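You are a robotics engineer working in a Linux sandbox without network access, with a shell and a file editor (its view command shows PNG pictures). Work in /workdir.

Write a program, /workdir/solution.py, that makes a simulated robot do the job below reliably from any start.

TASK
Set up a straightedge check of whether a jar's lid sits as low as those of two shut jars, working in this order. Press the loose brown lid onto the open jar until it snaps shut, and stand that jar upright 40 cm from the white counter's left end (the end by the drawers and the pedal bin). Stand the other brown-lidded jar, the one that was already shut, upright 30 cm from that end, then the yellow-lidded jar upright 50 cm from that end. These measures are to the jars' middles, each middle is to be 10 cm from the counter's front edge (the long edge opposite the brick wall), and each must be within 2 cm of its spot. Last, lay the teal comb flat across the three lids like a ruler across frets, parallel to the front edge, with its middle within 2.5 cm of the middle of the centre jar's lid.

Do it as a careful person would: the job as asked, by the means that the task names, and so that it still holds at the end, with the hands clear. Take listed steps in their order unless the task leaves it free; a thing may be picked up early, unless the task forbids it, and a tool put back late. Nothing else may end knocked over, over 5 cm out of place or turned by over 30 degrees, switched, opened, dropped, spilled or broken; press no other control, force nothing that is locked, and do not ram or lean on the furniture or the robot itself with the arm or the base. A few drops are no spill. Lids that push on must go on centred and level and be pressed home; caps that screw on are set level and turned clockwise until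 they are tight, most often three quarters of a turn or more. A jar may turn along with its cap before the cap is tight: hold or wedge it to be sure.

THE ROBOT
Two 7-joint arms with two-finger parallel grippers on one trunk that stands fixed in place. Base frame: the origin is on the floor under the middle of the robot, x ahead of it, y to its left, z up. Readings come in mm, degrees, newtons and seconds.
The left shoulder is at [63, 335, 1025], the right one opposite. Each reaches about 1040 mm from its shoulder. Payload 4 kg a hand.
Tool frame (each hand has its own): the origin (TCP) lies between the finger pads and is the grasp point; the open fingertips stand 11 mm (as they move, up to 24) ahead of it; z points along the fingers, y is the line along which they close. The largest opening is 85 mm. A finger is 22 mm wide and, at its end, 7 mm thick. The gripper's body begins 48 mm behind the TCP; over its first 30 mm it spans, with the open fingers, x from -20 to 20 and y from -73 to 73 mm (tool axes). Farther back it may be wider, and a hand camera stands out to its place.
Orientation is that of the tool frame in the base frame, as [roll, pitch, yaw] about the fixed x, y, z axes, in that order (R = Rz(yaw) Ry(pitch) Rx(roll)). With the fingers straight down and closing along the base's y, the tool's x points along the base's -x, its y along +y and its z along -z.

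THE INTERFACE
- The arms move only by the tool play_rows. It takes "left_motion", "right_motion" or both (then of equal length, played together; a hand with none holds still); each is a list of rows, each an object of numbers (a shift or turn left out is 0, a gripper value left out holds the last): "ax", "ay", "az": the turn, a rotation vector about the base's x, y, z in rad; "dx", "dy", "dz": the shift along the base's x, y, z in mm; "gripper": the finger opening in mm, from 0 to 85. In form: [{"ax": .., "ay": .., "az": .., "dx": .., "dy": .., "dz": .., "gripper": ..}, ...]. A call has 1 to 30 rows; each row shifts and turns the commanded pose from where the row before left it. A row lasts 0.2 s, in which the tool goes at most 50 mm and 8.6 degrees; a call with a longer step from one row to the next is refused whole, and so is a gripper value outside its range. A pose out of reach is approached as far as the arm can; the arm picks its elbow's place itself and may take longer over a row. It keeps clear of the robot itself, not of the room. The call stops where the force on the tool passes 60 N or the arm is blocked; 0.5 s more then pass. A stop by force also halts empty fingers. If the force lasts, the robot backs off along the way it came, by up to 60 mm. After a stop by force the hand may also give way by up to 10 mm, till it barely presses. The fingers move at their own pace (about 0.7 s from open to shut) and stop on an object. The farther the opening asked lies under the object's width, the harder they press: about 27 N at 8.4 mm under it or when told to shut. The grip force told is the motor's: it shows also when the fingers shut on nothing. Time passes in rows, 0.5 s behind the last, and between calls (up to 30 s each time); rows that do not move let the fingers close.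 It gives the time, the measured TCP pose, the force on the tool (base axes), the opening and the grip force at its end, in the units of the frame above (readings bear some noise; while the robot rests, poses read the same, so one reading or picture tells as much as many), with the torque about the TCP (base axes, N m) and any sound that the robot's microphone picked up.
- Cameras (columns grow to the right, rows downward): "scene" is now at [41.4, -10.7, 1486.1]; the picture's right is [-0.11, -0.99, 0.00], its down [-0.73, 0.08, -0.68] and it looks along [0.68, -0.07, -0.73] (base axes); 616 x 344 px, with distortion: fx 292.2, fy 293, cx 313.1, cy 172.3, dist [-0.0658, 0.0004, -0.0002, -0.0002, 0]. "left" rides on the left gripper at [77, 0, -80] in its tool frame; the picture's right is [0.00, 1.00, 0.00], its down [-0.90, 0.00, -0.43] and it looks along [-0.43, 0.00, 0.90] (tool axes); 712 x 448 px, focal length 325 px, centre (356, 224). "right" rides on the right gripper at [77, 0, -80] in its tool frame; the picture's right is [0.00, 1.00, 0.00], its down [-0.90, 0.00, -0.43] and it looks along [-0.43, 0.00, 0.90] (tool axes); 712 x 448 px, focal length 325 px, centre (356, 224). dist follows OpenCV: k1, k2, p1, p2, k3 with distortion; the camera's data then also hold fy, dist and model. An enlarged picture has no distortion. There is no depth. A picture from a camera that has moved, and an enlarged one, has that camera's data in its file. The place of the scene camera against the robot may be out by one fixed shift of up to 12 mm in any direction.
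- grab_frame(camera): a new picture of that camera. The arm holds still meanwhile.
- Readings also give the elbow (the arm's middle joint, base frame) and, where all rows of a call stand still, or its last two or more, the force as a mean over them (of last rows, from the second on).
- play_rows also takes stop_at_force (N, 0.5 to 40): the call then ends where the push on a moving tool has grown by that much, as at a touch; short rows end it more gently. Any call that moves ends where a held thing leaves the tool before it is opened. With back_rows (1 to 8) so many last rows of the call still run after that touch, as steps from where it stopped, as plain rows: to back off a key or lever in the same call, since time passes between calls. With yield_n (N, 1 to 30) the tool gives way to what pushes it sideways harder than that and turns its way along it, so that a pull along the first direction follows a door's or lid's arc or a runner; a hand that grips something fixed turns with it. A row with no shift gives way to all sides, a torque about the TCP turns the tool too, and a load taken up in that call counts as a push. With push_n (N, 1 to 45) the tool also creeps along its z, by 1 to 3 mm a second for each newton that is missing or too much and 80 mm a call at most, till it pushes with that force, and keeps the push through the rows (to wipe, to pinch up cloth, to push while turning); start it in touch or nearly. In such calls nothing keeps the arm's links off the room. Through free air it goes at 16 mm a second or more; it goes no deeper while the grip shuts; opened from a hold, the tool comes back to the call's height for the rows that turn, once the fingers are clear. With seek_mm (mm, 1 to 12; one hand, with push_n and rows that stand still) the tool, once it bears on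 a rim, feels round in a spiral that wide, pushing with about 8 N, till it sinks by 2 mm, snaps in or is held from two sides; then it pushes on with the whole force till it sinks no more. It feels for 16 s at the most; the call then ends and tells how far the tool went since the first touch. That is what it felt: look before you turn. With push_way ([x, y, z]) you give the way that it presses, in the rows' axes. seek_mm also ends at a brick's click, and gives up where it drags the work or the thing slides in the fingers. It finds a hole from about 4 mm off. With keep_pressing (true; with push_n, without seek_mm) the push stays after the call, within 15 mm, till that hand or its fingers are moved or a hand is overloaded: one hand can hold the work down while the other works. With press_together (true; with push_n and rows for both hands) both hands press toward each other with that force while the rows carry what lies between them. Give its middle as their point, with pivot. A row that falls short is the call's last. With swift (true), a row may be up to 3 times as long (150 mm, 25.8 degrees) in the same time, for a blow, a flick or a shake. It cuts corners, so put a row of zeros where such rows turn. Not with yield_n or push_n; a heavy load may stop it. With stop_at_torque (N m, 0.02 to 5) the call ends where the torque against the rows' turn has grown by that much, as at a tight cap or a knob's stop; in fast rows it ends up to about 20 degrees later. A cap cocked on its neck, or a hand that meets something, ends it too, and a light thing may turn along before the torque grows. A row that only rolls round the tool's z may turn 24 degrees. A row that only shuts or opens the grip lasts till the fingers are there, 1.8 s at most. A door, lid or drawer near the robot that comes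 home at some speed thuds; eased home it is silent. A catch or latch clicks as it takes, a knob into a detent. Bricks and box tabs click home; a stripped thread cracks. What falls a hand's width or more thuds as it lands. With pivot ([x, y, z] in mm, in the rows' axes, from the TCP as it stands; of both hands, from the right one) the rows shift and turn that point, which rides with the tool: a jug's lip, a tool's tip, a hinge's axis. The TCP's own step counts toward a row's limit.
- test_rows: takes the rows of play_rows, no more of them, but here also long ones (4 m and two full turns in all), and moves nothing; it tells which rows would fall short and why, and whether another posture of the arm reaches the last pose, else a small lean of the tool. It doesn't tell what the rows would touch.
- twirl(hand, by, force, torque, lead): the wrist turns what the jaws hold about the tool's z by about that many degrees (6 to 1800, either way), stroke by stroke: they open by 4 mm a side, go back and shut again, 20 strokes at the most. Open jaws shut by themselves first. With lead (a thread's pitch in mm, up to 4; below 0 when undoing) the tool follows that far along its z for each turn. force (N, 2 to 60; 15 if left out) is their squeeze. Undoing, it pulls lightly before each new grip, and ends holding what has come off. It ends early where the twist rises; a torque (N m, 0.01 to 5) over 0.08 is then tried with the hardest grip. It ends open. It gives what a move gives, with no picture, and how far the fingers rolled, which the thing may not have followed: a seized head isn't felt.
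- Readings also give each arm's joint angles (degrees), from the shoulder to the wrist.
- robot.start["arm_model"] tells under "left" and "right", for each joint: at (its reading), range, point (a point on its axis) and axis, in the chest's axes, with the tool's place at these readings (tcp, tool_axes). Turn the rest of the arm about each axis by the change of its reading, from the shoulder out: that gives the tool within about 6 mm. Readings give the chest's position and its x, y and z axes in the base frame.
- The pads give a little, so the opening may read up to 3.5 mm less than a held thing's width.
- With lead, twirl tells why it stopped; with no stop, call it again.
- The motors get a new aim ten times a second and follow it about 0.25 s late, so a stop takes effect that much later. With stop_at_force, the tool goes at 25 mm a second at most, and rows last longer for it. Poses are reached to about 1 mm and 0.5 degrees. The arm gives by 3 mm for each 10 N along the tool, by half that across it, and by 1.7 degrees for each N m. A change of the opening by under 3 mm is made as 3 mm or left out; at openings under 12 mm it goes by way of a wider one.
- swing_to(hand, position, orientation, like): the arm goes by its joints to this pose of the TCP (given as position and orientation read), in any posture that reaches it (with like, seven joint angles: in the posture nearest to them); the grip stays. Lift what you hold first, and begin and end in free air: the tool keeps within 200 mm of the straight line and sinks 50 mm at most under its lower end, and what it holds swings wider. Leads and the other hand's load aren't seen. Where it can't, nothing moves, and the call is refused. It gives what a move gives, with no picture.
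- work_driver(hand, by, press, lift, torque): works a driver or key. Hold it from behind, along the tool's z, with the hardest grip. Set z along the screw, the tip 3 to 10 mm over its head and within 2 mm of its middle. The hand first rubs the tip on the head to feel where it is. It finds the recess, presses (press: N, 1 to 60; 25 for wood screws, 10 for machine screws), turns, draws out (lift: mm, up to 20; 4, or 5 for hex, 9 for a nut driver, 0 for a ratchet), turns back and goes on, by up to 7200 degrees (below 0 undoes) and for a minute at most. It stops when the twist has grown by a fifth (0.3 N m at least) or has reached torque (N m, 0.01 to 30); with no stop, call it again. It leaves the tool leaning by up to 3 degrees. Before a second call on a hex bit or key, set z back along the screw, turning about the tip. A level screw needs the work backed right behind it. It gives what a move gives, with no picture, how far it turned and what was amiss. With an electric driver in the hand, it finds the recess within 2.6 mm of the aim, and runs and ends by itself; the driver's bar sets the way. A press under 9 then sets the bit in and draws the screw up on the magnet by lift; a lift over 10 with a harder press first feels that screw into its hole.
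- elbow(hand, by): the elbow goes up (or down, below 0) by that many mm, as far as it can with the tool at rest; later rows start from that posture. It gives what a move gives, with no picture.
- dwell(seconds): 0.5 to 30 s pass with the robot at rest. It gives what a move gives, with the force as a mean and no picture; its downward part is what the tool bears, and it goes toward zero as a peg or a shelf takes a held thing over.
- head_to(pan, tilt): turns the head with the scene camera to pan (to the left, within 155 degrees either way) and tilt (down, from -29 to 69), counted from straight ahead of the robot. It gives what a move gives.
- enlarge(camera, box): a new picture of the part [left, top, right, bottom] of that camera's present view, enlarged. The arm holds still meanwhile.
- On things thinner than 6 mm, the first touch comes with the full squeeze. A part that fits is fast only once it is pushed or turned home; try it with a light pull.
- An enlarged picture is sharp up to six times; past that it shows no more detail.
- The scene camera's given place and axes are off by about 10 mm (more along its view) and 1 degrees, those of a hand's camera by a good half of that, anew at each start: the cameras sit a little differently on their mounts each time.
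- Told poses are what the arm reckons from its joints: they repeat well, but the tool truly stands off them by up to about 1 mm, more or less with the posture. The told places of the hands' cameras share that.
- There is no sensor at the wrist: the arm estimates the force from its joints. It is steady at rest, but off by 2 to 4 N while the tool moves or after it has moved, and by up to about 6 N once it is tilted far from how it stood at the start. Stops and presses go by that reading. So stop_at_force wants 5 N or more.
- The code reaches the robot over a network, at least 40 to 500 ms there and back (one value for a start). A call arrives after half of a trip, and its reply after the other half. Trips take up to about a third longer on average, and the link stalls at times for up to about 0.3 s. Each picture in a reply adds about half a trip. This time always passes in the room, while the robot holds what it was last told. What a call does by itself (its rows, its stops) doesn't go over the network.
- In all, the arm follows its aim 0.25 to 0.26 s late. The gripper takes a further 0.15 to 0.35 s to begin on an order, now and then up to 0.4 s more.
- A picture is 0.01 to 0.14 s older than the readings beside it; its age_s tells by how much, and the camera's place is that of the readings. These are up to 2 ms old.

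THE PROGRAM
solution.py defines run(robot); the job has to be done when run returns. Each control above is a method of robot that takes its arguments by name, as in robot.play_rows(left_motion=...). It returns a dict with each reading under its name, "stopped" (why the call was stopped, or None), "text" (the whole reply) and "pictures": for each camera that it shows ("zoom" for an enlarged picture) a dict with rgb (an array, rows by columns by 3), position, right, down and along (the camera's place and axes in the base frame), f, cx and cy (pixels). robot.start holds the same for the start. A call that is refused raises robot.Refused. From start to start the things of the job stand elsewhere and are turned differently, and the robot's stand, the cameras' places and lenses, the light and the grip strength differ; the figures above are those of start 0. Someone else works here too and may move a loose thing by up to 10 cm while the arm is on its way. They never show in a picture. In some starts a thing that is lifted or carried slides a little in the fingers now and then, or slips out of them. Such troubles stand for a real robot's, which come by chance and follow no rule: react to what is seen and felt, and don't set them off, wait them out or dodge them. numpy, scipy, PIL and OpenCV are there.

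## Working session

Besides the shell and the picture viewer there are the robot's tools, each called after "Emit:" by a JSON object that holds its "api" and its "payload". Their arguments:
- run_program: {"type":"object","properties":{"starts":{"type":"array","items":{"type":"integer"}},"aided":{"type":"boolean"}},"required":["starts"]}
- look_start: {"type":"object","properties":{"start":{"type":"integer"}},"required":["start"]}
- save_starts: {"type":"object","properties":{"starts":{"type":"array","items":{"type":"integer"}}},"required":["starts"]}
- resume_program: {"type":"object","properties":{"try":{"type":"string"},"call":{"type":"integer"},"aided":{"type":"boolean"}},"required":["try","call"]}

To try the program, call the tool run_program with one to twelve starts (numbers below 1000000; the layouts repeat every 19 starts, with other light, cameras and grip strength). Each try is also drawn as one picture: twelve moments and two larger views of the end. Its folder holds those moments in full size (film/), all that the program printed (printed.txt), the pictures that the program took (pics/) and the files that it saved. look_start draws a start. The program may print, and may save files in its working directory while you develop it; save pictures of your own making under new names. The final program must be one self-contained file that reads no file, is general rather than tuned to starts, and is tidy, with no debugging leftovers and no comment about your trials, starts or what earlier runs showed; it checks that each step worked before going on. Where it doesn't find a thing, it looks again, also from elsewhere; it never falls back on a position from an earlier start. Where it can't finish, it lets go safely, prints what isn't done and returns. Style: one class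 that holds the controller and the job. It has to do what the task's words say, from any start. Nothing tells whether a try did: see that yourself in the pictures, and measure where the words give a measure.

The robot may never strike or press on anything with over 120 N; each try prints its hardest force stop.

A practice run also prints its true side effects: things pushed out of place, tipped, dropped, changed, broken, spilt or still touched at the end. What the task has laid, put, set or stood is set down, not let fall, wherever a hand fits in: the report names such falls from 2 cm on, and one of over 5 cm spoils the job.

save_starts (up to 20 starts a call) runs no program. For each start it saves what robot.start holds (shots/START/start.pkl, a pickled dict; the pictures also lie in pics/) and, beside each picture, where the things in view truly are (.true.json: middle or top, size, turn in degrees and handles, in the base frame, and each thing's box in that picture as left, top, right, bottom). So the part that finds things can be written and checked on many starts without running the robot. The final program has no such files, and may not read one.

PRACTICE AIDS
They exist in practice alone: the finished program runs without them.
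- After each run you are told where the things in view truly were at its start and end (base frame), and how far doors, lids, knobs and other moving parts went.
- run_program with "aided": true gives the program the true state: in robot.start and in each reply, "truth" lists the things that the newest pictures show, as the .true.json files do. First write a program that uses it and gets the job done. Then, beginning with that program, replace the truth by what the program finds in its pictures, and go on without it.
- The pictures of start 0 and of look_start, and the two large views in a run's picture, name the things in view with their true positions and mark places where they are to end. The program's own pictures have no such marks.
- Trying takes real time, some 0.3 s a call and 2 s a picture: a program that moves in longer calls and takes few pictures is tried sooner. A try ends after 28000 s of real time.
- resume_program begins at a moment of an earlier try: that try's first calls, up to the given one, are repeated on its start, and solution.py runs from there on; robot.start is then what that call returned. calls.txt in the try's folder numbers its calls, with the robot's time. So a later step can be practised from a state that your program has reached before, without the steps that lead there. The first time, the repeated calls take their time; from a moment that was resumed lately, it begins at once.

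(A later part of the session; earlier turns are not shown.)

```bash
cd /workdir && cat parts/z_dev.py; cat build.sh; ls runs; ls runs/006_start0 | head
```

```text
# ---- development only: log beliefs against the truth
import pickle, traceback
class Dev(StraightedgeCheck):
    def __init__(s, robot):
        super().__init__(robot); s.truth=None; s.saved=[]
    def tru(s, thing):
        T=s.truth or []
        nm={'open':'body butter jar','comb':'comb'}.get(thing.kind,'lid')
        T=[t for t in T if t['name']==nm]
        if not T: return ''
        t=min(T,key=lambda t:apart(t['centre'],thing.top))
        e=thing.top-np.r_[t['centre'][:2],t['foot_top_z'][1]]
        return 'err(%.1f %.1f %.1f'%tuple(e)+(' yaw %.1f'%wrap(thing.yaw-t['yaw'],180) if nm=='comb' else '')+(' truetilt %s'%t['tilt'] if t['tilt'] else '')+')'
    def desc(s,n,t): return f"{n} {np.round(t.top,1)} sl {slant(t.normal):.1f} {s.tru(t)}"
    def play(s, rows, **o):
        r=super().play(rows,**o); h=s.hand; l=s.reading
        print(f"   t={l['t']} {h[0]} {np.round(s.measured(h),1).tolist()} Fz={l[h+'_ft_force'][2]} w={l[h+'_grip_width']} g={l[h+'_grasp_force']} {o or ''} {(r or '')[:90]} {l.get('heard','')}", [x for x in l['text'].split('\n') if 'short' in x and not r] or '')
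        return r
    def picture(s, camera):
        grab=s.robot.grab_frame; got={}
        class P:
            def __getattr__(_,k): return getattr(real,k)
            def grab_frame(_,**k):
                r=grab(**k); got.update(r); return r
        real=s.robot; s.robot=P()
        try: v=super().picture(camera)
        finally: s.robot=real
        s.truth=got.get('truth')
        s.saved.append(dict(camera=camera,pic=got['pictures'][camera],truth=s.truth,mount=s.mount.get(camera),reading={k:v for k,v in s.reading.items() if k not in('pictures','truth')},held=s.held and s.held.kind,who=[f.name for f in traceback.extract_stack()[-4:-1]]))
        print('   PIC',len(s.saved)-1,camera,s.saved[-1]['who'])
        return v
    def update(s,view):
        r=super().update(view); print('  seen:',' | '.join(s.desc(n,s.things[n]) for n in r)); return r
    def check_held(s):
        b=s.held.top.copy() if s.held is not None else 0
        r=super().check_held()
        print('  held:', s.desc('',s.held)+f' change {np.round(s.held.top-b,1)}' if r is not None else 'LOST'); return r
    def calibrate(s,hand,st):
        r=super().calibrate(hand,st); m=s.mount[hand]; print('MOUNT',hand,np.round(m[:3],1),np.round(np.degrees(m[3:]),2),'counter %.1f'%s.counter); return r
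    def survey(s):
        super().survey()
        T=[t for t in s.robot.start.get('truth',[]) if t['name'].startswith('counter')]
        print('CORNER',np.round(s.corner[:2],1),'%.2f'%s.yaw, 'err %s'%np.round((s.corner-(np.array(T[0]['top'])-410*way(-45)-130*way(45)))[:2],1) if T else '','head',np.round(s.head_offset))
        for n,t in s.things.items(): print('THING',s.desc(n,t))
    def plan(s,name,goal):
        p=super().plan(name,goal); print('  plan',name,p and (p.hand,p.lean,round(p.pick[3]),round(p.heading),p.along,np.round(p.route).tolist())); return p
    def sight_jar(s,plan):
        r=super().sight_jar(plan); print('  jar',r,s.desc('',s.things['centre jar'])); return r
    def run(s):
        try: super().run()
        except Exception: traceback.print_exc(); print(traceback.format_exc())
        pickle.dump(dict(saved=s.saved,clutter=s.clutter,counter=s.counter,corner=s.corner,yaw=s.yaw,mount=s.mount),open('log.pkl','wb'))
        print(' '*3000)
def run(robot):
    Dev(robot).run()
#!/bin/bash
cd /workdir
cat parts/a_head.py parts/b_vision.py parts/c_job.py > solution.py
for p in "$@"; do cat parts/$p.py >> solution.py; done
python3 -c "import ast;ast.parse(open('solution.py').read())"
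002_start0
003_start0
004_start1
004_start2
004_start3
004_start4
004_start5
004_start6
005_start10
005_start11
005_start13
005_start16
005_start17
005_start7
005_start8
005_start9
006_start0
calls.txt
film
film.png
log.pkl
pics
printed.txt
solution.py
```

```bash
cd /workdir && sed -n 240,435p parts/c_job.py
```

```text
    def between_fingers(self, found, expected):
        off = (found.top - expected) @ axes_of(self.aim[self.hand])
        return abs(off[1]) < 5.5 and abs(off[0]) < (15 if found.kind == "comb" else 6) or not found.exact and (
            abs(off[1]) < 5.5 and found.kind == "comb")

    def grip(self, name):
        thing = self.things[name]
        self.play([{"gripper": self.width(thing) - 12}])
        self.held = thing
        self.note_hold()
        return self.holding()

    def holding(self):
        return (self.held is not None and self.reading[self.hand + "_grasp_force"] > 5
                and abs(self.reading[self.hand + "_grip_width"] - self.width(self.held)) < 6)

    def note_hold(self):
        """Records how the held thing sits in the hand."""
        pose = self.measured(self.hand)
        direction = tipping(self.held.normal) @ way(self.held.yaw)
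        self.held.hold = np.array([self.held.top - pose[:3], self.held.normal, direction]) @ axes_of(pose)

    def follow_hand(self):
        pose = self.measured(self.hand)
        offset, self.held.normal, direction = self.held.hold @ axes_of(pose).T
        self.held.top, self.held.yaw = pose[:3] + offset, np.degrees(np.arctan2(direction[1], direction[0]))

    def check_held(self):
        """Measures anew how the thing sits in the hand. Gives the view, or None if the thing is lost."""
        if not self.holding():
            return None
        thing, view = self.held, self.picture(self.hand)
        for found in self.sightings(view, thing.kind, thing.top, 50, [thing.top[2], thing.top[2] - 12]):
            if found.exact and np.linalg.norm(found.top - thing.top) < 30:
                thing.top, thing.yaw = found.top, found.yaw
                if abs(slant(found.normal) - slant(thing.normal)) > 3:
                    thing.normal = found.normal
                self.note_hold()
                break
        return view

    def placing_pose(self, top, heading):
        """The pose that has the held thing level at this point: near this heading, the comb along the edge."""
        pose = self.measured(self.hand)
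        offset, normal, direction = self.held.hold
        axes = axes_of(pose)
        axes = tipping(axes @ normal).T @ axes
        turn = heading - pose_of(pose[:3], axes, pose[3])[3]
        if self.held.kind == "comb":
            direction = axes @ direction
            turn += wrap(self.yaw - turn - np.degrees(np.arctan2(direction[1], direction[0])), 180)
        axes = Rotation.from_euler("z", turn, degrees=True).as_matrix() @ axes
        return pose_of(top - axes @ offset, axes, heading)

    def carry(self, plan):
        """Carries the held thing along its route, checking the hold on the way. False if it is lost."""
        self.move(shifted(self.aim[self.hand], max(plan.route[0][2] - self.held.top[2], 0) * UP), speed=80)
        for point, heading in zip(plan.route[1:], plan.headings[1:]):
            if not self.holding() or self.move(self.placing_pose(point, heading), speed=110):
                return False
            if self.check_held() is None or self.held.top[2] < point[2] - 10:
                return False
        self.move(self.placing_pose(plan.route[-1], plan.heading), speed=50)
        self.move(self.placing_pose(plan.goal + 9 * UP, plan.heading), speed=25, guard=6)
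        return self.holding()

    def set_down(self):
        """Lowers the held thing till it bears, and lets go."""
        if self.holding():
            pose = self.aim[self.hand]
            near = max(pose[2] - 30, self.counter + 5)
            if not self.move(at_height(pose, near), speed=10, guard=6):
                self.move(at_height(pose, self.counter + 5), speed=25, guard=6)
        self.let_go()

    def let_go(self):
        thing, self.held = self.held, None
        self.play([{"gripper": self.opening_for(thing)}])

    def release(self):
        """Ends any hold safely and raises the hand clear of the things."""
        if self.held is not None:
            self.set_down()
        self.rise()

    def drag_free(self, name):
        """Slides a flat thing that the fingers don't fit round into the open, by a press on its top."""
        thing = self.things[name]
        if name not in THICKNESS:
            raise RuntimeError(f"no hand can get round the {name}")
        others = [t for other, t in self.things.items() if other != name]
        outline = footprint(thing) * [1, 1, 0] + self.counter * UP

        def freedom(shift):
            gaps = [min(gap_to(t, outline + part * shift).min() for t in others) for part in (0, 0.2, 0.6, 1)]
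            blocked = min(gaps) < min(gaps[0], 2) - 0.5 or self.edge_gap(outline + shift).min() < 10
            return min(gaps[-1], 60) + min(self.room_at(outline + shift).min(), 25) - 0.2 * apart(shift, UP) - (
                1000 * blocked)

        shift = max((length * way(a) for length in (30, 50, 70) for a in range(0, 360, 15)), key=freedom)
        self.hand, pose = self.poke_pose(thing, thing.top + 8 * unit(shift))
        self.travel(at_height(pose, self.safe_height()), opening=0)
        if self.move(shifted(pose, -6 * UP), speed=20, guard=6):
            pressing = shifted(self.aim[self.hand], -2.5 * UP)
            self.move(pressing, speed=20)
            self.move(shifted(pressing, shift), speed=30)
        self.rise()
        self.find(name)

    # ------------------------------------------------------------ planning

    @staticmethod
    def width(thing):
        return COMB_WIDTH if thing.kind == "comb" else 2 * LID_RADIUS

    def opening_for(self, thing):
        return min(self.width(thing) + 13, WIDE_OPEN)

    def safe_height(self):
        return self.counter + SHUT_HEIGHT + 52

    def grip_pose(self, name, top, normal, heading, lean, along=0):
        """The pose that grips a jar by its lid, or a flat thing with the fingertips at its underside."""
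        axes = tipping(normal) @ axes_of((0, 0, 0, heading, lean, 0))
        if name not in THICKNESS:
            return pose_of(top - 3 * normal, axes, heading)
        bearing_length = min(2 * PAD_HALF_WIDTH, THICKNESS[name] / max(np.tan(np.radians(lean)), 1e-3))
        low_corner = (top - THICKNESS[name] * normal
                      + (along - bearing_length / 2) * tipping(normal) @ way(heading))
        return pose_of(low_corner - axes @ [-PAD_HALF_WIDTH, 0, tip_depth(self.width(self.things[name]))],
                       axes, heading)

    def pose_cost(self, hand, pose, opening, others):
        """How awkward a pose is; infinite if it is out of reach or the hand would hit something."""
        span = max(stretch(hand, pose), stretch(hand, at_height(pose, self.safe_height())))
        if span > ARM_SPAN:
            return np.inf
        points = pose[:3] + hand_points(opening) @ axes_of(pose).T
        gap = min(gap_to(thing, points).min() for thing in others)
        low = points[points[:, 2] < self.counter + 22]
        room = self.room_at(low).min() if len(low) else np.inf
        return (np.inf if gap < 1 else 3 * max(0, 14 - gap) + 3 * max(0, 10 - room) + 0.2 * max(0, span - 690)
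                + 0.04 * abs(pose[3] - bearing(hand, pose)))

    def plan(self, name, goal):
        """The hand, the lean and the headings for taking a thing to a goal; None if none will do."""
        thing, opening = self.things[name], self.opening_for(self.things[name])
        others = [t for other, t in self.things.items() if other != name]
        aside = [t for t in others if apart(t.top, goal) > 10 and name != "comb"] or [
            SimpleNamespace(kind="open", top=np.zeros(3), normal=UP)]
        if thing.top[2] > self.counter + 15 and name in THICKNESS:
            others = [t for t in others if apart(footprint(thing), t.top).min() > LID_RADIUS] or aside
        route = self.route(name, goal)
        step, alongs = (180, (0, -25, 25)) if name == "comb" else (15, (0,))
        options = []
        for hand, lean in product(SHOULDER, range(0, 56, 4)):
            picks, puts = [], []
            for turn in range(-180, 181, step):
                heading = (wrap(thing.yaw, 180) if name == "comb" else self.yaw) + turn
                for along in alongs:
                    pose = self.grip_pose(name, thing.top, thing.normal, heading, lean, along)
                    picks.append((self.pose_cost(hand, pose, opening, others) + 0.4 * abs(along), pose, along))
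                pose = self.grip_pose(name, goal, UP, self.yaw + turn, lean)
                puts.append((self.pose_cost(hand, pose, opening, aside), pose[3]))
            options += [(a + b + 0.7 * lean + 0.15 * abs(heading - pose[3]) + 4 * (hand != self.hand),
                         hand, lean, pose, along, heading)
                        for (a, pose, along), (b, heading) in product(picks, puts) if a + b < np.inf]
        for _, hand, lean, pose, along, heading in sorted(options, key=lambda option: option[0]):
            headings = np.linspace(pose[3], heading, len(route))
            if all(stretch(hand, self.grip_pose(name, point, UP, h, lean, along)) <= ARM_SPAN
                   for point, h in zip(route, headings)):
                return SimpleNamespace(hand=hand, lean=lean, pick=pose, along=along, heading=heading,
                                       route=route, headings=headings, goal=goal)
        return None

    def route(self, name, goal):
        """Waypoints for a thing's top. A jar goes low and round the others where there is a way."""
        thing = self.things[name]
        above = self.counter + SHUT_HEIGHT + 13 + THICKNESS.get(name, SHUT_HEIGHT)
        best = (np.inf, [at_height(thing.top, above), at_height(goal, above)])
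        if name in THICKNESS:
            return best[1]
        start, end = (at_height(point, self.counter + SHUT_HEIGHT + LIFT) for point in (thing.top, goal))
        tall = np.array([t.top for other, t in self.things.items() if other != name and other not in THICKNESS])
        side = np.cross(UP, end - start) / max(apart(start, end), 1)
        for offset, first, second in product(range(-160, 161, 10), (0, 0.15, 0.3, 0.5), (0.55, 0.7, 0.85, 1)):
            corners = [start, *(start + part * (end - start) + offset * side for part in (first, second)), end]
            points = np.vstack([np.linspace(a, b, 15) for a, b in zip(corners, corners[1:])])
            gap = apart(points[:, None], tall).min(axis=1) - 2 * LID_RADIUS - 8
            inside = self.edge_gap(points)
            if gap.min() < min(gap[0], gap[-1], 4) - 1 or inside.min() < min(inside[0], inside[-1], 45) - 1:
                continue
            cost = (apart(points[1:], points[:-1]).sum() + 8 * max(0, 16 - gap.min())
                    + 2 * max(0, JAR_RADIUS + 5 - self.room_at(points).min()))
            if cost < best[0] - 0.1:
                best = (cost, corners if offset else [start, end])
```

```bash
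cd /workdir && grep -v -E "^   (t=|PIC)" runs/006_start0/printed.txt | cut -c1-200 | sed -n 40,130p
```

```text
  plan brown jar ('right', 0, 15, 15, 0, [[666.0, -226.0, 970.0], [660.0, -52.0, 970.0], [600.0, 26.0, 970.0], [495.0, -1.0, 970.0]])
  seen: yellow jar [ 744.1 -129.8  952.2] sl 0.0 err(-5.9 -2.8 -0.8) | brown jar [ 667.2 -225.3  952.2] sl 0.0 err(2.2 0.7 -0.8) | centre jar [569.6 -72.8 952.2] sl 0.0 err(3.6 -1.8 -0.8)
  seen: comb [635.9  36.1 896.5] sl 5.6 err(-0.1 7.1 -7.5 yaw 3.1) | yellow jar [ 750.3 -127.8  952.2] sl 0.0 err(0.3 -0.8 -0.8) | brown jar [ 666.4 -225.6  952.2] sl 0.0 err(1.4 0.4 -0.8) | centre ja
  seen: comb [635.9  36.1 896.5] sl 5.2 err(-0.1 7.1 -7.5 yaw 2.8) | yellow jar [ 750.1 -127.6  952.2] sl 0.0 err(0.1 -0.6 -0.8) | brown jar [ 666.2 -225.5  952.2] sl 0.0 err(1.2 0.5 -0.8) | centre ja
Standing the brown jar.
  plan brown jar ('right', 0, 15, 15, 0, [[666.0, -225.0, 970.0], [660.0, -52.0, 970.0], [600.0, 26.0, 970.0], [495.0, -1.0, 970.0]])
  seen: yellow jar [ 742.8 -130.8  952.2] sl 0.0 err(-7.2 -3.8 -0.8) | brown jar [ 666.9 -225.4  952.2] sl 0.0 err(1.9 0.6 -0.8) | centre jar [569.3 -72.9 952.2] sl 0.0 err(3.3 -1.9 -0.8)
  seen: comb [635.5  35.  898.8] sl 6.2 err(-0.5 6.0 -5.2 yaw 3.3) | yellow jar [ 750.2 -127.4  952.2] sl 0.0 err(0.2 -0.4 -0.8) | brown jar [ 666.3 -225.4  952.2] sl 0.0 err(1.3 0.6 -0.8) | centre ja
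  plan brown jar ('right', 0, 15, 15, 0, [[666.0, -225.0, 970.0], [660.0, -52.0, 970.0], [600.0, 26.0, 970.0], [495.0, -1.0, 970.0]])
  seen: yellow jar [ 744.9 -130.8  952.2] sl 0.0 err(-5.1 -3.8 -0.8) | brown jar [ 666.9 -225.6  952.2] sl 0.0 err(1.9 0.4 -0.8) | centre jar [568.9 -72.8 952.2] sl 0.0 err(2.9 -1.8 -0.8)
  seen: comb [637.5  29.4 903.2] sl 0.0 err(1.5 0.4 -0.8 yaw 0.0) | yellow jar [ 750.2 -127.6  952.2] sl 0.0 err(0.2 -0.6 -0.8) | brown jar [ 666.2 -225.6  952.2] sl 0.0 err(1.2 0.4 -0.8) | centre jar
  plan brown jar ('right', 0, 15, 15, 0, [[666.0, -226.0, 970.0], [660.0, -52.0, 970.0], [600.0, 26.0, 970.0], [495.0, -1.0, 970.0]])
  seen: yellow jar [ 745.1 -131.8  952.2] sl 0.0 err(-4.9 -4.8 -0.8) | brown jar [ 667.1 -225.5  952.2] sl 0.0 err(2.1 0.5 -0.8) | centre jar [569.2 -72.7 952.2] sl 0.0 err(3.2 -1.7 -0.8)
  seen: comb [637.7  29.6 903.2] sl 0.0 err(1.7 0.6 -0.8 yaw -0.1) | yellow jar [ 750.3 -127.4  952.2] sl 0.0 err(0.3 -0.4 -0.8) | brown jar [ 666.4 -225.4  952.2] sl 0.0 err(1.4 0.6 -0.8) | centre ja
  plan brown jar ('right', 0, 15, 15, 0, [[666.0, -225.0, 970.0], [660.0, -52.0, 970.0], [600.0, 26.0, 970.0], [495.0, -1.0, 970.0]])
  seen: yellow jar [ 743.2 -131.1  952.2] sl 0.0 err(-6.8 -4.1 -0.8) | brown jar [ 667.3 -225.4  952.2] sl 0.0 err(2.3 0.6 -0.8) | centre jar [570.  -73.4 952.2] sl 0.0 err(4.0 -2.4 -0.8)
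  seen: comb [635.5  35.  898.3] sl 5.6 err(-0.5 6.0 -5.7 yaw 3.0) | yellow jar [ 750.1 -127.5  952.2] sl 0.0 err(0.1 -0.5 -0.8) | brown jar [ 666.2 -225.5  952.2] sl 0.0 err(1.2 0.5 -0.8) | centre ja
  plan brown jar ('right', 0, 15, 15, 0, [[666.0, -225.0, 970.0], [660.0, -52.0, 970.0], [600.0, 26.0, 970.0], [495.0, -1.0, 970.0]])
  seen: yellow jar [ 742.9 -131.   952.2] sl 0.0 err(-7.1 -4.0 -0.8) | brown jar [ 667.1 -225.5  952.2] sl 0.0 err(2.1 0.5 -0.8) | centre jar [569.3 -72.7 952.2] sl 0.0 err(3.3 -1.7 -0.8)
  seen: comb [637.7  29.7 903.2] sl 0.0 err(1.7 0.7 -0.8 yaw -0.1) | yellow jar [ 750.4 -127.4  952.2] sl 0.0 err(0.4 -0.4 -0.8) | brown jar [ 666.3 -225.5  952.2] sl 0.0 err(1.3 0.5 -0.8) | centre ja
  plan brown jar ('right', 0, 15, 15, 0, [[666.0, -225.0, 970.0], [660.0, -52.0, 970.0], [600.0, 26.0, 970.0], [495.0, -1.0, 970.0]])
  seen: yellow jar [ 742.9 -130.7  952.2] sl 0.0 err(-7.1 -3.7 -0.8) | brown jar [ 666.9 -225.5  952.2] sl 0.0 err(1.9 0.5 -0.8) | centre jar [569.2 -72.9 952.2] sl 0.0 err(3.2 -1.9 -0.8)
  seen: comb [637.6  29.7 903.2] sl 0.0 err(1.6 0.7 -0.8 yaw 0.0) | yellow jar [ 750.3 -127.3  952.2] sl 0.0 err(0.3 -0.3 -0.8) | brown jar [ 666.3 -225.4  952.2] sl 0.0 err(1.3 0.6 -0.8) | centre jar
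  seen: comb [635.9  35.4 897.9] sl 5.4 err(-0.1 6.4 -6.1 yaw 2.9) | yellow jar [ 750.4 -127.4  952.2] sl 0.0 err(0.4 -0.4 -0.8) | brown jar [ 666.3 -225.5  952.2] sl 0.0 err(1.3 0.5 -0.8) | centre ja
Standing the brown jar.
  plan brown jar ('right', 0, 15, 15, 0, [[666.0, -225.0, 970.0], [660.0, -52.0, 970.0], [600.0, 26.0, 970.0], [495.0, -1.0, 970.0]])
  seen: yellow jar [ 743.9 -130.8  952.2] sl 0.0 err(-6.1 -3.8 -0.8) | brown jar [ 667.1 -225.4  952.2] sl 0.0 err(2.1 0.6 -0.8) | centre jar [569.6 -73.  952.2] sl 0.0 err(3.6 -2.0 -0.8)
  seen: comb [635.9  36.2 896.5] sl 5.1 err(-0.1 7.2 -7.5 yaw 2.8) | yellow jar [ 750.3 -127.5  952.2] sl 0.0 err(0.3 -0.5 -0.8) | brown jar [ 666.3 -225.5  952.2] sl 0.0 err(1.3 0.5 -0.8) | centre ja
  plan brown jar ('right', 0, 15, 15, 0, [[666.0, -226.0, 970.0], [660.0, -52.0, 970.0], [600.0, 26.0, 970.0], [495.0, -1.0, 970.0]])
  seen: yellow jar [ 742.9 -130.9  952.2] sl 0.0 err(-7.1 -3.9 -0.8) | brown jar [ 667.  -225.3  952.2] sl 0.0 err(2.0 0.7 -0.8) | centre jar [569.4 -72.9 952.2] sl 0.0 err(3.4 -1.9 -0.8)
  seen: comb [636.   36.2 896.4] sl 4.8 err(-0.0 7.2 -7.6 yaw 2.6) | yellow jar [ 750.2 -127.3  952.2] sl 0.0 err(0.2 -0.3 -0.8) | brown jar [ 666.2 -225.4  952.2] sl 0.0 err(1.2 0.6 -0.8) | centre ja
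  plan brown jar ('right', 0, 15, 15, 0, [[666.0, -225.0, 970.0], [660.0, -52.0, 970.0], [600.0, 26.0, 970.0], [495.0, -1.0, 970.0]])
  seen: yellow jar [ 745.  -131.6  952.2] sl 0.0 err(-5.0 -4.6 -0.8) | brown jar [ 667.2 -225.6  952.2] sl 0.0 err(2.2 0.4 -0.8) | centre jar [569.8 -73.5 952.2] sl 0.0 err(3.8 -2.5 -0.8)
  seen: comb [635.3  34.9 898.7] sl 5.9 err(-0.7 5.9 -5.3 yaw 3.1) | yellow jar [ 750.1 -127.3  952.2] sl 0.0 err(0.1 -0.3 -0.8) | brown jar [ 666.1 -225.4  952.2] sl 0.0 err(1.1 0.6 -0.8) | centre ja
  plan brown jar ('right', 0, 15, 15, 0, [[666.0, -225.0, 970.0], [660.0, -52.0, 970.0], [600.0, 26.0, 970.0], [495.0, -1.0, 970.0]])
  seen: yellow jar [ 742.3 -130.   952.2] sl 0.0 err(-7.7 -3.0 -0.8) | brown jar [ 666.8 -225.2  952.2] sl 0.0 err(1.8 0.8 -0.8) | centre jar [568.8 -72.3 952.2] sl 0.0 err(2.8 -1.3 -0.8)
  seen: comb [635.7  36.1 896.6] sl 5.2 err(-0.3 7.1 -7.4 yaw 2.9) | yellow jar [ 750.1 -127.6  952.2] sl 0.0 err(0.1 -0.6 -0.8) | brown jar [ 666.1 -225.6  952.2] sl 0.0 err(1.1 0.4 -0.8) | centre ja
  plan brown jar ('right', 0, 15, 15, 0, [[666.0, -226.0, 970.0], [660.0, -53.0, 970.0], [600.0, 26.0, 970.0], [495.0, -1.0, 970.0]])
  seen: yellow jar [ 741.8 -131.2  952.2] sl 0.0 err(-8.2 -4.2 -0.8) | brown jar [ 666.9 -225.8  952.2] sl 0.0 err(1.9 0.2 -0.8) | centre jar [569.3 -73.5 952.2] sl 0.0 err(3.3 -2.5 -0.8)
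  seen: comb [637.4  29.7 903.2] sl 0.0 err(1.4 0.7 -0.8 yaw 0.1) | yellow jar [ 750.2 -127.3  952.2] sl 0.0 err(0.2 -0.3 -0.8) | brown jar [ 666.1 -225.6  952.2] sl 0.0 err(1.1 0.4 -0.8) | centre jar
  plan brown jar ('right', 0, 15, 15, 0, [[666.0, -226.0, 970.0], [660.0, -52.0, 970.0], [600.0, 26.0, 970.0], [495.0, -1.0, 970.0]])
  seen: yellow jar [ 742.4 -130.8  952.2] sl 0.0 err(-7.6 -3.8 -0.8) | brown jar [ 666.9 -225.3  952.2] sl 0.0 err(1.9 0.7 -0.8) | centre jar [569.1 -72.6 952.2] sl 0.0 err(3.1 -1.6 -0.8)
  seen: comb [637.7  29.5 903.2] sl 0.0 err(1.7 0.5 -0.8 yaw 0.1) | yellow jar [ 750.4 -127.5  952.2] sl 0.0 err(0.4 -0.5 -0.8) | brown jar [ 666.4 -225.5  952.2] sl 0.0 err(1.4 0.5 -0.8) | centre jar
  seen: comb [637.7  29.4 903.2] sl 0.0 err(1.7 0.4 -0.8 yaw 0.1) | yellow jar [ 750.4 -127.5  952.2] sl 0.0 err(0.4 -0.5 -0.8) | brown jar [ 666.4 -225.5  952.2] sl 0.0 err(1.4 0.5 -0.8) | centre jar
Standing the brown jar.
  plan brown jar ('right', 0, 15, 15, 0, [[666.0, -226.0, 970.0], [660.0, -52.0, 970.0], [600.0, 26.0, 970.0], [495.0, -1.0, 970.0]])
  seen: yellow jar [ 742.6 -131.6  952.2] sl 0.0 err(-7.4 -4.6 -0.8) | brown jar [ 666.9 -225.7  952.2] sl 0.0 err(1.9 0.3 -0.8) | centre jar [569.3 -73.2 952.2] sl 0.0 err(3.3 -2.2 -0.8)
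  seen: comb [637.5  29.6 903.2] sl 0.0 err(1.5 0.6 -0.8 yaw 0.1) | yellow jar [ 750.2 -127.5  952.2] sl 0.0 err(0.2 -0.5 -0.8) | brown jar [ 666.1 -225.5  952.2] sl 0.0 err(1.1 0.5 -0.8) | centre jar
  plan brown jar ('right', 0, 15, 15, 0, [[666.0, -225.0, 970.0], [660.0, -52.0, 970.0], [600.0, 26.0, 970.0], [495.0, -1.0, 970.0]])
  seen: yellow jar [ 742.7 -131.5  952.2] sl 0.0 err(-7.3 -4.5 -0.8) | brown jar [ 666.9 -225.5  952.2] sl 0.0 err(1.9 0.5 -0.8) | centre jar [568.9 -72.4 952.2] sl 0.0 err(2.9 -1.4 -0.8)
  seen: comb [635.5  34.  899.9] sl 6.0 err(-0.5 5.0 -4.1 yaw 3.1) | yellow jar [ 750.2 -127.5  952.2] sl 0.0 err(0.2 -0.5 -0.8) | brown jar [ 666.1 -225.6  952.2] sl 0.0 err(1.1 0.4 -0.8) | centre ja
  plan brown jar ('right', 0, 15, 15, 0, [[666.0, -226.0, 970.0], [660.0, -52.0, 970.0], [600.0, 26.0, 970.0], [495.0, -1.0, 970.0]])
  seen: yellow jar [ 742.2 -130.7  952.2] sl 0.0 err(-7.8 -3.7 -0.8) | brown jar [ 666.9 -225.2  952.2] sl 0.0 err(1.9 0.8 -0.8) | centre jar [569.4 -73.  952.2] sl 0.0 err(3.4 -2.0 -0.8)
  seen: comb [635.9  37.3 894.5] sl 4.8 err(-0.1 8.3 -9.5 yaw 2.7) | yellow jar [ 750.1 -127.7  952.2] sl 0.0 err(0.1 -0.7 -0.8) | brown jar [ 666.2 -225.6  952.2] sl 0.0 err(1.2 0.4 -0.8) | centre ja
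  plan brown jar ('right', 0, 15, 15, 0, [[666.0, -226.0, 970.0], [660.0, -53.0, 970.0], [600.0, 26.0, 970.0], [495.0, -1.0, 970.0]])
  seen: yellow jar [ 742.8 -131.   952.2] sl 0.0 err(-7.2 -4.0 -0.8) | brown jar [ 666.9 -225.5  952.2] sl 0.0 err(1.9 0.5 -0.8) | centre jar [569.  -72.5 952.2] sl 0.0 err(3.0 -1.5 -0.8)
  seen: comb [635.8  36.9 895.5] sl 4.9 err(-0.2 7.9 -8.5 yaw 2.8) | yellow jar [ 750.1 -127.4  952.2] sl 0.0 err(0.1 -0.4 -0.8) | brown jar [ 666.2 -225.5  952.2] sl 0.0 err(1.2 0.5 -0.8) | centre ja
  plan brown jar ('right', 0, 15, 15, 0, [[666.0, -226.0, 970.0], [660.0, -52.0, 970.0], [600.0, 26.0, 970.0], [495.0, -1.0, 970.0]])
  seen: yellow jar [ 742.2 -130.4  952.2] sl 0.0 err(-7.8 -3.4 -0.8) | brown jar [ 666.8 -225.4  952.2] sl 0.0 err(1.8 0.6 -0.8) | centre jar [569.2 -72.7 952.2] sl 0.0 err(3.2 -1.7 -0.8)
  seen: comb [637.6  29.4 903.2] sl 0.0 err(1.6 0.4 -0.8 yaw 0.0) | yellow jar [ 750.3 -127.5  952.2] sl 0.0 err(0.3 -0.5 -0.8) | brown jar [ 666.2 -225.6  952.2] sl 0.0 err(1.2 0.4 -0.8) | centre jar
  plan brown jar ('right', 0, 15, 15, 0, [[666.0, -226.0, 970.0], [660.0, -52.0, 970.0], [600.0, 26.0, 970.0], [495.0, -1.0, 970.0]])
  seen: yellow jar [ 742.3 -130.8  952.2] sl 0.0 err(-7.7 -3.8 -0.8) | brown jar [ 666.9 -225.4  952.2] sl 0.0 err(1.9 0.6 -0.8) | centre jar [569.1 -72.7 952.2] sl 0.0 err(3.1 -1.7 -0.8)
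  seen: comb [635.5  35.1 898.4] sl 5.5 err(-0.5 6.1 -5.6 yaw 2.9) | yellow jar [ 750.  -127.3  952.2] sl 0.0 err(0.0 -0.3 -0.8) | brown jar [ 666.  -225.3  952.2] sl 0.0 err(1.0 0.7 -0.8) | centre ja
  seen: comb [637.3  29.7 903.2] sl 0.0 err(1.3 0.7 -0.8 yaw -0.0) | yellow jar [ 750.  -127.3  952.2] sl 0.0 err(0.0 -0.3 -0.8) | brown jar [ 666.  -225.3  952.2] sl 0.0 err(1.0 0.7 -0.8) | centre ja
Standing the brown jar.
  plan brown jar ('right', 0, 15, 15, 0, [[666.0, -225.0, 970.0], [660.0, -52.0, 970.0], [600.0, 26.0, 970.0], [495.0, -1.0, 970.0]])
  seen: yellow jar [ 742.9 -130.9  952.2] sl 0.0 err(-7.1 -3.9 -0.8) | brown jar [ 666.9 -225.6  952.2] sl 0.0 err(1.9 0.4 -0.8) | centre jar [569.2 -72.9 952.2] sl 0.0 err(3.2 -1.9 -0.8)
  seen: comb [637.7  29.7 903.2] sl 0.0 err(1.7 0.7 -0.8 yaw 0.2) | yellow jar [ 750.4 -127.3  952.2] sl 0.0 err(0.4 -0.3 -0.8) | brown jar [ 666.4 -225.4  952.2] sl 0.0 err(1.4 0.6 -0.8) | centre jar
  plan brown jar ('right', 0, 15, 15, 0, [[666.0, -225.0, 970.0], [660.0, -52.0, 970.0], [600.0, 26.0, 970.0], [495.0, -1.0, 970.0]])
  seen: yellow jar [ 742.9 -131.4  952.2] sl 0.0 err(-7.1 -4.4 -0.8) | brown jar [ 667.3 -225.6  952.2] sl 0.0 err(2.3 0.4 -0.8) | centre jar [569.9 -73.5 952.2] sl 0.0 err(3.9 -2.5 -0.8)
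  seen: comb [635.2  36.  896.8] sl 5.6 err(-0.8 7.0 -7.2 yaw 3.0) | yellow jar [ 749.8 -127.6  952.2] sl 0.0 err(-0.2 -0.6 -0.8) | brown jar [ 665.9 -225.5  952.2] sl 0.0 err(0.9 0.5 -0.8) | centre j
  plan brown jar ('right', 0, 15, 15, 0, [[666.0, -226.0, 970.0], [660.0, -52.0, 970.0], [600.0, 26.0, 970.0], [495.0, -1.0, 970.0]])
  seen: yellow jar [ 742.6 -130.3  952.2] sl 0.0 err(-7.4 -3.3 -0.8) | brown jar [ 666.9 -225.3  952.2] sl 0.0 err(1.9 0.7 -0.8) | centre jar [569.2 -72.8 952.2] sl 0.0 err(3.2 -1.8 -0.8)
  seen: comb [637.7  29.9 903.2] sl 0.0 err(1.7 0.9 -0.8 yaw 0.0) | yellow jar [ 750.3 -127.3  952.2] sl 0.0 err(0.3 -0.3 -0.8) | brown jar [ 666.2 -225.3  952.2] sl 0.0 err(1.2 0.7 -0.8) | centre jar
  plan brown jar ('right', 0, 15, 15, 0, [[666.0, -225.0, 970.0], [660.0, -52.0, 970.0], [600.0, 26.0, 970.0], [495.0, -1.0, 970.0]])
  seen: yellow jar [ 742.5 -130.4  952.2] sl 0.0 err(-7.5 -3.4 -0.8) | brown jar [ 667.  -225.5  952.2] sl 0.0 err(2.0 0.5 -0.8) | centre jar [569.2 -72.8 952.2] sl 0.0 err(3.2 -1.8 -0.8)
  seen: comb [635.7  35.3 898.2] sl 5.6 err(-0.3 6.3 -5.8 yaw 3.0) | yellow jar [ 750.3 -127.3  952.2] sl 0.0 err(0.3 -0.3 -0.8) | brown jar [ 666.3 -225.5  952.2] sl 0.0 err(1.3 0.5 -0.8) | centre ja
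  plan brown jar ('right', 0, 15, 15, 0, [[666.0, -225.0, 970.0], [660.0, -52.0, 970.0], [600.0, 26.0, 970.0], [495.0, -1.0, 970.0]])
  seen: yellow jar [ 742.4 -130.8  952.2] sl 0.0 err(-7.6 -3.8 -0.8) | brown jar [ 666.7 -225.5  952.2] sl 0.0 err(1.7 0.5 -0.8) | centre jar [568.9 -72.7 952.2] sl 0.0 err(2.9 -1.7 -0.8)
  seen: comb [635.6  35.6 897.3] sl 5.5 err(-0.4 6.6 -6.7 yaw 3.0) | yellow jar [ 750.1 -127.5  952.2] sl 0.0 err(0.1 -0.5 -0.8) | brown jar [ 666.1 -225.5  952.2] sl 0.0 err(1.1 0.5 -0.8) | centre ja
  plan brown jar ('right', 0, 15, 15, 0, [[666.0, -226.0, 970.0], [660.0, -52.0, 970.0], [600.0, 26.0, 970.0], [495.0, -1.0, 970.0]])
  seen: yellow jar [ 742.6 -130.8  952.2] sl 0.0 err(-7.4 -3.8 -0.8) | brown jar [ 666.9 -225.5  952.2] sl 0.0 err(1.9 0.5 -0.8) | centre jar [569.1 -72.8 952.2] sl 0.0 err(3.1 -1.8 -0.8)
  seen: comb [637.6  29.8 903.2] sl 0.0 err(1.6 0.8 -0.8 yaw 0.1) | yellow jar [ 750.3 -127.2  952.2] sl 0.0 err(0.3 -0.2 -0.8) | brown jar [ 666.3 -225.2  952.2] sl 0.0 err(1.3 0.8 -0.8) | centre jar
  seen: comb [637.6  29.5 903.2] sl 0.0 err(1.6 0.5 -0.8 yaw 0.1) | yellow jar [ 750.3 -127.5  952.2] sl 0.0 err(0.3 -0.5 -0.8) | brown jar [ 666.3 -225.6  952.2] sl 0.0 err(1.3 0.4 -0.8) | centre jar
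Standing the brown jar.
  plan brown jar ('right', 0, 15, 15, 0, [[666.0, -226.0, 970.0], [660.0, -52.0, 970.0], [600.0, 26.0, 970.0], [495.0, -1.0, 970.0]])
  seen: yellow jar [ 742.5 -130.4  952.2] sl 0.0 err(-7.5 -3.4 -0.8) | brown jar [ 667.  -225.4  952.2] sl 0.0 err(2.0 0.6 -0.8) | centre jar [569.2 -72.7 952.2] sl 0.0 err(3.2 -1.7 -0.8)
  seen: comb [637.7  29.7 903.2] sl 0.0 err(1.7 0.7 -0.8 yaw 0.0) | yellow jar [ 750.3 -127.3  952.2] sl 0.0 err(0.3 -0.3 -0.8) | brown jar [ 666.2 -225.5  952.2] sl 0.0 err(1.2 0.5 -0.8) | centre jar
  plan brown jar ('right', 0, 15, 15, 0, [[666.0, -225.0, 970.0], [660.0, -52.0, 970.0], [600.0, 26.0, 970.0], [495.0, -1.0, 970.0]])
  seen: yellow jar [ 742.9 -130.9  952.2] sl 0.0 err(-7.1 -3.9 -0.8) | brown jar [ 667.  -225.6  952.2] sl 0.0 err(2.0 0.4 -0.8) | centre jar [569.2 -72.9 952.2] sl 0.0 err(3.2 -1.9 -0.8)
  seen: comb [635.7  36.2 897. ] sl 5.5 err(-0.3 7.2 -7.0 yaw 3.0) | yellow jar [ 750.4 -127.3  952.2] sl 0.0 err(0.4 -0.3 -0.8) | brown jar [ 666.3 -225.4  952.2] sl 0.0 err(1.3 0.6 -0.8) | centre ja
```

```bash
cd /workdir && sed -n 435,492p parts/c_job.py; grep -v -E "^   (t=|PIC)" runs/006_start0/printed.txt | cut -c1-170 | grep -v '^ *$' | tail -22
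```

```text
                best = (cost, corners if offset else [start, end])
        return best[1]

    def poke_pose(self, thing, point):
        """The hand and the pose that put the shut fingertips on a point of a thing's top."""
        others = [t for t in self.things.values() if t is not thing and apart(t.top, thing.top) > 10]
        options = []
        for hand, lean, turn in product(SHOULDER, range(0, 46, 5), range(-180, 181, 15)):
            pose = np.array([0, 0, 0, self.yaw + turn, lean, 0])
            pose[:3] = point - axes_of(pose) @ [-PAD_HALF_WIDTH * (lean > 0), 0, tip_depth(0)]
            options.append((self.pose_cost(hand, pose, 0, others) + lean + 4 * (hand != self.hand), hand, pose))
        cost, hand, pose = min(options, key=lambda option: option[0])
        if cost == np.inf:
            raise RuntimeError("no hand can get at a thing that has to be moved")
        return hand, pose

    def free_place(self, name):
        """The nearest place for a thing's top that is clear of the other things and of the jars' spots."""
        thing = self.things[name]
        others = [t for other, t in self.things.items() if other != name]
        others += [SimpleNamespace(kind="open", top=self.spot(jar), normal=UP) for jar in SPOTS]

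        def cost(place):
            outline = footprint(thing, place, self.yaw)
            gap = min(gap_to(other, outline).min() for other in others)
            return (apart(place, thing.top) + 20 * max(0, 48 - gap) + 20 * max(0, 18 - self.room_at(outline).min())
                    + 50 * max(0, 20 - self.edge_gap(outline).min()))

        place = min((self.on_counter(s, d) for s in range(80, 661, 15) for d in range(60, 271, 10)), key=cost)
        return place + THICKNESS.get(name, SHUT_HEIGHT) * UP

    def on_counter(self, from_end, from_front):
        return at_height(self.corner + from_end * way(self.yaw) + from_front * way(self.yaw + 90), self.counter)

    def spot(self, name):
        return self.on_counter(*SPOTS[name]) + SHUT_HEIGHT * UP

    def edge_gap(self, points):
        """How far inside the front edge and the left end the points are."""
        return np.minimum((points - self.corner) @ way(self.yaw), (points - self.corner) @ way(self.yaw + 90))

    def room_at(self, points):
        """The distance from each point to the nearest clutter on the counter."""
        return map_coordinates(self.room, ((points - self.map[0, 0])[:, :2] / 4.0).T, order=1, mode="nearest")

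    def mark_obstacle(self, pose, opening):
        for side in (-1, 1):
            self.clutter |= apart(self.map, pose[:3] + axes_of(pose) @ finger_points(opening, side)[1]) < 6
        self.room = 4.0 * distance_transform_edt(~self.clutter)

    # ------------------------------------------------------------ looking

    def survey(self):
        """Finds the counter's edges, calibrates both hand cameras and finds the things."""
        for self.hand in ("right", "left"):
            self.move(shifted(self.aim[self.hand], max(PARKED[self.hand][2] - self.aim[self.hand][2], 0) * UP))
            self.move(PARKED[self.hand], opening=WIDE_OPEN)
        for pan, tilt in ((0, 56), (-20, 50), (20, 62)):
  seen: comb [642.1  15.2 891.6] sl 5.5 err(3.1 5.2 -12.4 yaw 2.1) | yellow jar [ 635.8 -141.6  952.2] sl 0.0 err(1.8 0.4 -0.8) | centre jar [568.  -73.2 952.2] sl 0.0 er
  plan yellow jar ('right', 0, 0, 0, 0, [[636.0, -142.0, 970.0], [636.0, -142.0, 970.0]])
  seen: comb [640.4   9.6 903.2] sl 0.0 err(1.4 -0.4 -0.8 yaw 0.1) | yellow jar [ 636.6 -142.1  952.2] sl 0.0 err(2.6 -0.1 -0.8) | centre jar [568.  -73.2 952.2] sl 0.0 e
  seen: comb [641.8  15.  892.5] sl 5.3 err(2.8 5.0 -11.5 yaw 1.9) | yellow jar [ 635.9 -141.5  952.2] sl 0.0 err(1.9 0.5 -0.8) | centre jar [568.  -73.2 952.2] sl 0.0 er
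  plan yellow jar ('right', 0, 0, 0, 0, [[636.0, -142.0, 970.0], [636.0, -142.0, 970.0]])
  seen: comb [640.5   9.6 903.2] sl 0.0 err(1.5 -0.4 -0.8 yaw 0.1) | yellow jar [ 636.7 -142.   952.2] sl 0.0 err(2.7 0.0 -0.8) | centre jar [567.1 -77.2 952.2] sl 0.0 er
  seen: comb [641.9  14.8 892.5] sl 5.4 err(2.9 4.8 -11.5 yaw 1.9) | yellow jar [ 635.8 -141.8  952.2] sl 0.0 err(1.8 0.2 -0.8) | centre jar [567.1 -77.2 952.2] sl 0.0 er
  seen: comb [642.   14.9 891.3] sl 5.6 err(3.0 4.9 -12.7 yaw 2.1) | yellow jar [ 635.8 -141.7  952.2] sl 0.0 err(1.8 0.3 -0.8) | centre jar [567.1 -77.2 952.2] sl 0.0 er
Laying the comb.
  plan comb ('left', 12, -42, -45, 0, [[642.0, 15.0, 969.0], [567.0, -77.0, 969.0]])
  seen: comb [640.   10.2 903.2] sl 0.0 err(1.0 0.2 -0.8 yaw 0.2) | yellow jar [ 633.7 -137.3  952.2] sl 0.0 err(-0.3 4.7 -0.8) | centre jar [564.9 -73.4 952.2] sl 0.0 er
  seen: comb [641.1  10.3 899.7] sl 18.8 err(2.1 0.3 -4.3 yaw 0.4) | yellow jar [ 633.7 -137.3  952.2] sl 0.0 err(-0.3 4.7 -0.8) | brown jar [496.5  -2.2 952.2] sl 0.0 er
  plan comb ('left', 28, -54, -45, -25, [[641.0, 10.0, 969.0], [567.0, -77.0, 969.0]])
  seen: comb [639.9  10.2 903.2] sl 0.0 err(0.9 0.2 -0.8 yaw 0.8) | centre jar [565.4 -72.4 952.2] sl 0.0 err(1.4 0.6 -0.8)
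  held:  [640.1   9.9 920.3] sl 0.2 err(1.1 0.9 -0.7 yaw 0.5) change [0.9 0.2 0. ]
  held:  [566.4 -77.2 969.5] sl 0.2 err(1.4 1.8 -0.5 yaw 0.1) change [0. 0. 0.]
  seen: comb [566.7 -77.6 956.2] sl 0.0 err(1.7 0.4 -0.8 yaw 0.5) | yellow jar [ 637.5 -142.6  952.2] sl 0.0 err(3.5 -0.6 -0.8) | brown jar [496.   -2.7 952.2] sl 0.0 err
  seen: comb [566.7 -77.9 956.2] sl 0.0 err(1.7 0.1 -0.8 yaw 0.6) | yellow jar [ 637.5 -142.6  952.2] sl 0.0 err(3.5 -0.6 -0.8) | brown jar [496.   -2.8 952.2] sl 0.0 err
  seen: comb [567.5 -78.1 956.2] sl 0.0 err(2.5 -0.1 -0.8 yaw 0.3) | brown jar [496.2  -2.2 952.2] sl 0.0 err(1.2 -0.2 -0.8) | centre jar [565.4 -72.4 952.2] sl 0.0 err(1
  seen: comb [565.1 -77.5 956.2] sl 0.0 err(0.1 0.5 -0.8 yaw -0.5) | yellow jar [ 637.5 -142.6  952.2] sl 0.0 err(3.5 -0.6 -0.8) | centre jar [565.4 -72.4 952.2] sl 0.0 e
  seen: comb [567.  -77.5 956.2] sl 0.0 err(2.0 0.5 -0.8 yaw 0.6) | yellow jar [ 637.5 -142.6  952.2] sl 0.0 err(3.5 -0.6 -0.8) | brown jar [496.1  -2.8 952.2] sl 0.0 err
Done: the lid is shut, the three jars stand in their row and the comb lies across them.
```

```bash
cd /workdir && cat > tmp/l6.py <<'E'
import pickle,sys,numpy as np
L=pickle.load(open('runs/006_start0/log.pkl','rb'))
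S=L['saved']
print(len(S))
last=None
for i,s in enumerate(S):
    k=(s['camera'],tuple(s['who']),s['held'],tuple(np.round(np.array(s['pic']['position'])/20)))
    if i<45 or i>len(S)-28: print(i,s['camera'],s['who'][-2:],s['held'],np.round(s['pic']['position']).tolist())
print([t for t in S[-1]['truth'] if t['name']=='comb'])
E
python3 tmp/l6.py
```

```text
231
0 scene ['survey', 'survey'] None [30.0, 0.0, 1472.0]
1 scene ['survey', 'head_sightings'] None [30.0, 0.0, 1472.0]
2 right ['calibrate', 'view_from_above'] None [713.0, -152.0, 1209.0]
3 right ['calibrate', 'view_from_above'] None [584.0, -22.0, 1209.0]
4 right ['calibrate', 'calibrate'] None [322.0, 204.0, 1085.0]
5 right ['calibrate', 'calibrate'] None [312.0, 120.0, 1116.0]
6 right ['calibrate', 'calibrate'] None [447.0, 128.0, 1097.0]
7 right ['calibrate', 'calibrate'] None [444.0, 127.0, 1085.0]
8 left ['calibrate', 'view_from_above'] None [546.0, -6.0, 1206.0]
9 left ['calibrate', 'view_from_above'] None [432.0, 108.0, 1206.0]
10 left ['calibrate', 'calibrate'] None [451.0, 195.0, 1082.0]
11 left ['calibrate', 'calibrate'] None [405.0, 193.0, 1114.0]
12 left ['calibrate', 'calibrate'] None [352.0, 84.0, 1095.0]
13 left ['calibrate', 'calibrate'] None [379.0, 73.0, 1083.0]
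14 left ['take', 'look'] None [423.0, 126.0, 1094.0]
15 left ['take', 'lower_around'] None [423.0, 126.0, 1002.0]
16 left ['check_held', 'check_held'] brown [423.0, 127.0, 1025.0]
17 left ['check_held', 'check_held'] brown [449.0, 95.0, 1068.0]
18 left ['check_held', 'check_held'] brown [501.0, 64.0, 1070.0]
19 left ['find', 'view_from_above'] None [460.0, 90.0, 1167.0]
20 left ['find', 'view_from_above'] None [460.0, 92.0, 1167.0]
21 left ['take', 'look'] None [507.0, 64.0, 1089.0]
22 left ['take', 'lower_around'] None [507.0, 64.0, 1034.0]
23 left ['check_held', 'check_held'] brown [506.0, 64.0, 1052.0]
24 left ['check_held', 'check_held'] brown [628.0, -107.0, 1052.0]
25 left ['find', 'view_from_above'] None [578.0, -82.0, 1168.0]
26 right ['take', 'look'] None [745.0, -222.0, 1082.0]
27 right ['find', 'view_from_above'] None [684.0, -222.0, 1168.0]
28 right ['take', 'look'] None [744.0, -223.0, 1084.0]
29 right ['find', 'view_from_above'] None [685.0, -221.0, 1168.0]
30 right ['take', 'look'] None [741.0, -206.0, 1085.0]
31 right ['find', 'view_from_above'] None [684.0, -222.0, 1168.0]
32 right ['take', 'look'] None [742.0, -205.0, 1084.0]
33 right ['find', 'view_from_above'] None [684.0, -222.0, 1168.0]
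34 right ['take', 'look'] None [742.0, -204.0, 1084.0]
35 right ['find', 'view_from_above'] None [685.0, -223.0, 1168.0]
36 right ['take', 'look'] None [742.0, -205.0, 1085.0]
37 right ['find', 'view_from_above'] None [684.0, -222.0, 1168.0]
38 right ['find', 'view_from_above'] None [684.0, -222.0, 1168.0]
39 right ['take', 'look'] None [742.0, -205.0, 1084.0]
40 right ['find', 'view_from_above'] None [684.0, -222.0, 1169.0]
41 right ['take', 'look'] None [742.0, -206.0, 1084.0]
42 right ['find', 'view_from_above'] None [684.0, -223.0, 1168.0]
43 right ['take', 'look'] None [742.0, -204.0, 1084.0]
44 right ['find', 'view_from_above'] None [684.0, -222.0, 1168.0]
204 left ['check_held', 'check_held'] comb [616.0, -118.0, 1076.0]
205 left ['check_held', 'check_held'] comb [690.0, -38.0, 1074.0]
206 left ['find', 'view_from_above'] None [655.0, 3.0, 1167.0]
207 right ['take', 'look'] None [715.0, -128.0, 1082.0]
208 right ['find', 'view_from_above'] None [653.0, -136.0, 1166.0]
209 right ['take', 'look'] None [713.0, -141.0, 1082.0]
210 right ['find', 'view_from_above'] None [653.0, -135.0, 1165.0]
211 right ['take', 'look'] None [714.0, -140.0, 1082.0]
212 right ['find', 'view_from_above'] None [654.0, -136.0, 1166.0]
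213 right ['take', 'look'] None [714.0, -140.0, 1081.0]
214 right ['find', 'view_from_above'] None [653.0, -135.0, 1165.0]
215 right ['take', 'look'] None [713.0, -140.0, 1082.0]
216 right ['find', 'view_from_above'] None [652.0, -136.0, 1166.0]
217 right ['take', 'look'] None [714.0, -140.0, 1082.0]
218 right ['find', 'view_from_above'] None [653.0, -136.0, 1166.0]
219 right ['find', 'view_from_above'] None [652.0, -136.0, 1165.0]
220 left ['take', 'look'] None [693.0, -26.0, 1091.0]
221 left ['find', 'view_from_above'] None [654.0, 3.0, 1168.0]
222 left ['take', 'look'] None [618.0, -22.0, 1104.0]
223 left ['take', 'lower_around'] None [642.0, 11.0, 1030.0]
224 left ['check_held', 'check_held'] comb [641.0, 10.0, 1049.0]
225 left ['check_held', 'check_held'] comb [567.0, -78.0, 1098.0]
226 left ['find', 'view_from_above'] None [580.0, -88.0, 1167.0]
227 left ['find', 'view_from_above'] None [578.0, -83.0, 1167.0]
228 left ['find', 'view_from_above'] None [509.0, -13.0, 1167.0]
229 left ['find', 'view_from_above'] None [651.0, -152.0, 1166.0]
230 left ['find', 'view_from_above'] None [578.0, -87.0, 1167.0]
[{'name': 'comb', 'centre': [565.0, -78.0, 955.0], 'size': [175.0, 40.0, 4.0], 'yaw': -45.0, 'tilt': 0, 'foot_top_z': [953.0, 957.0]}]
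```

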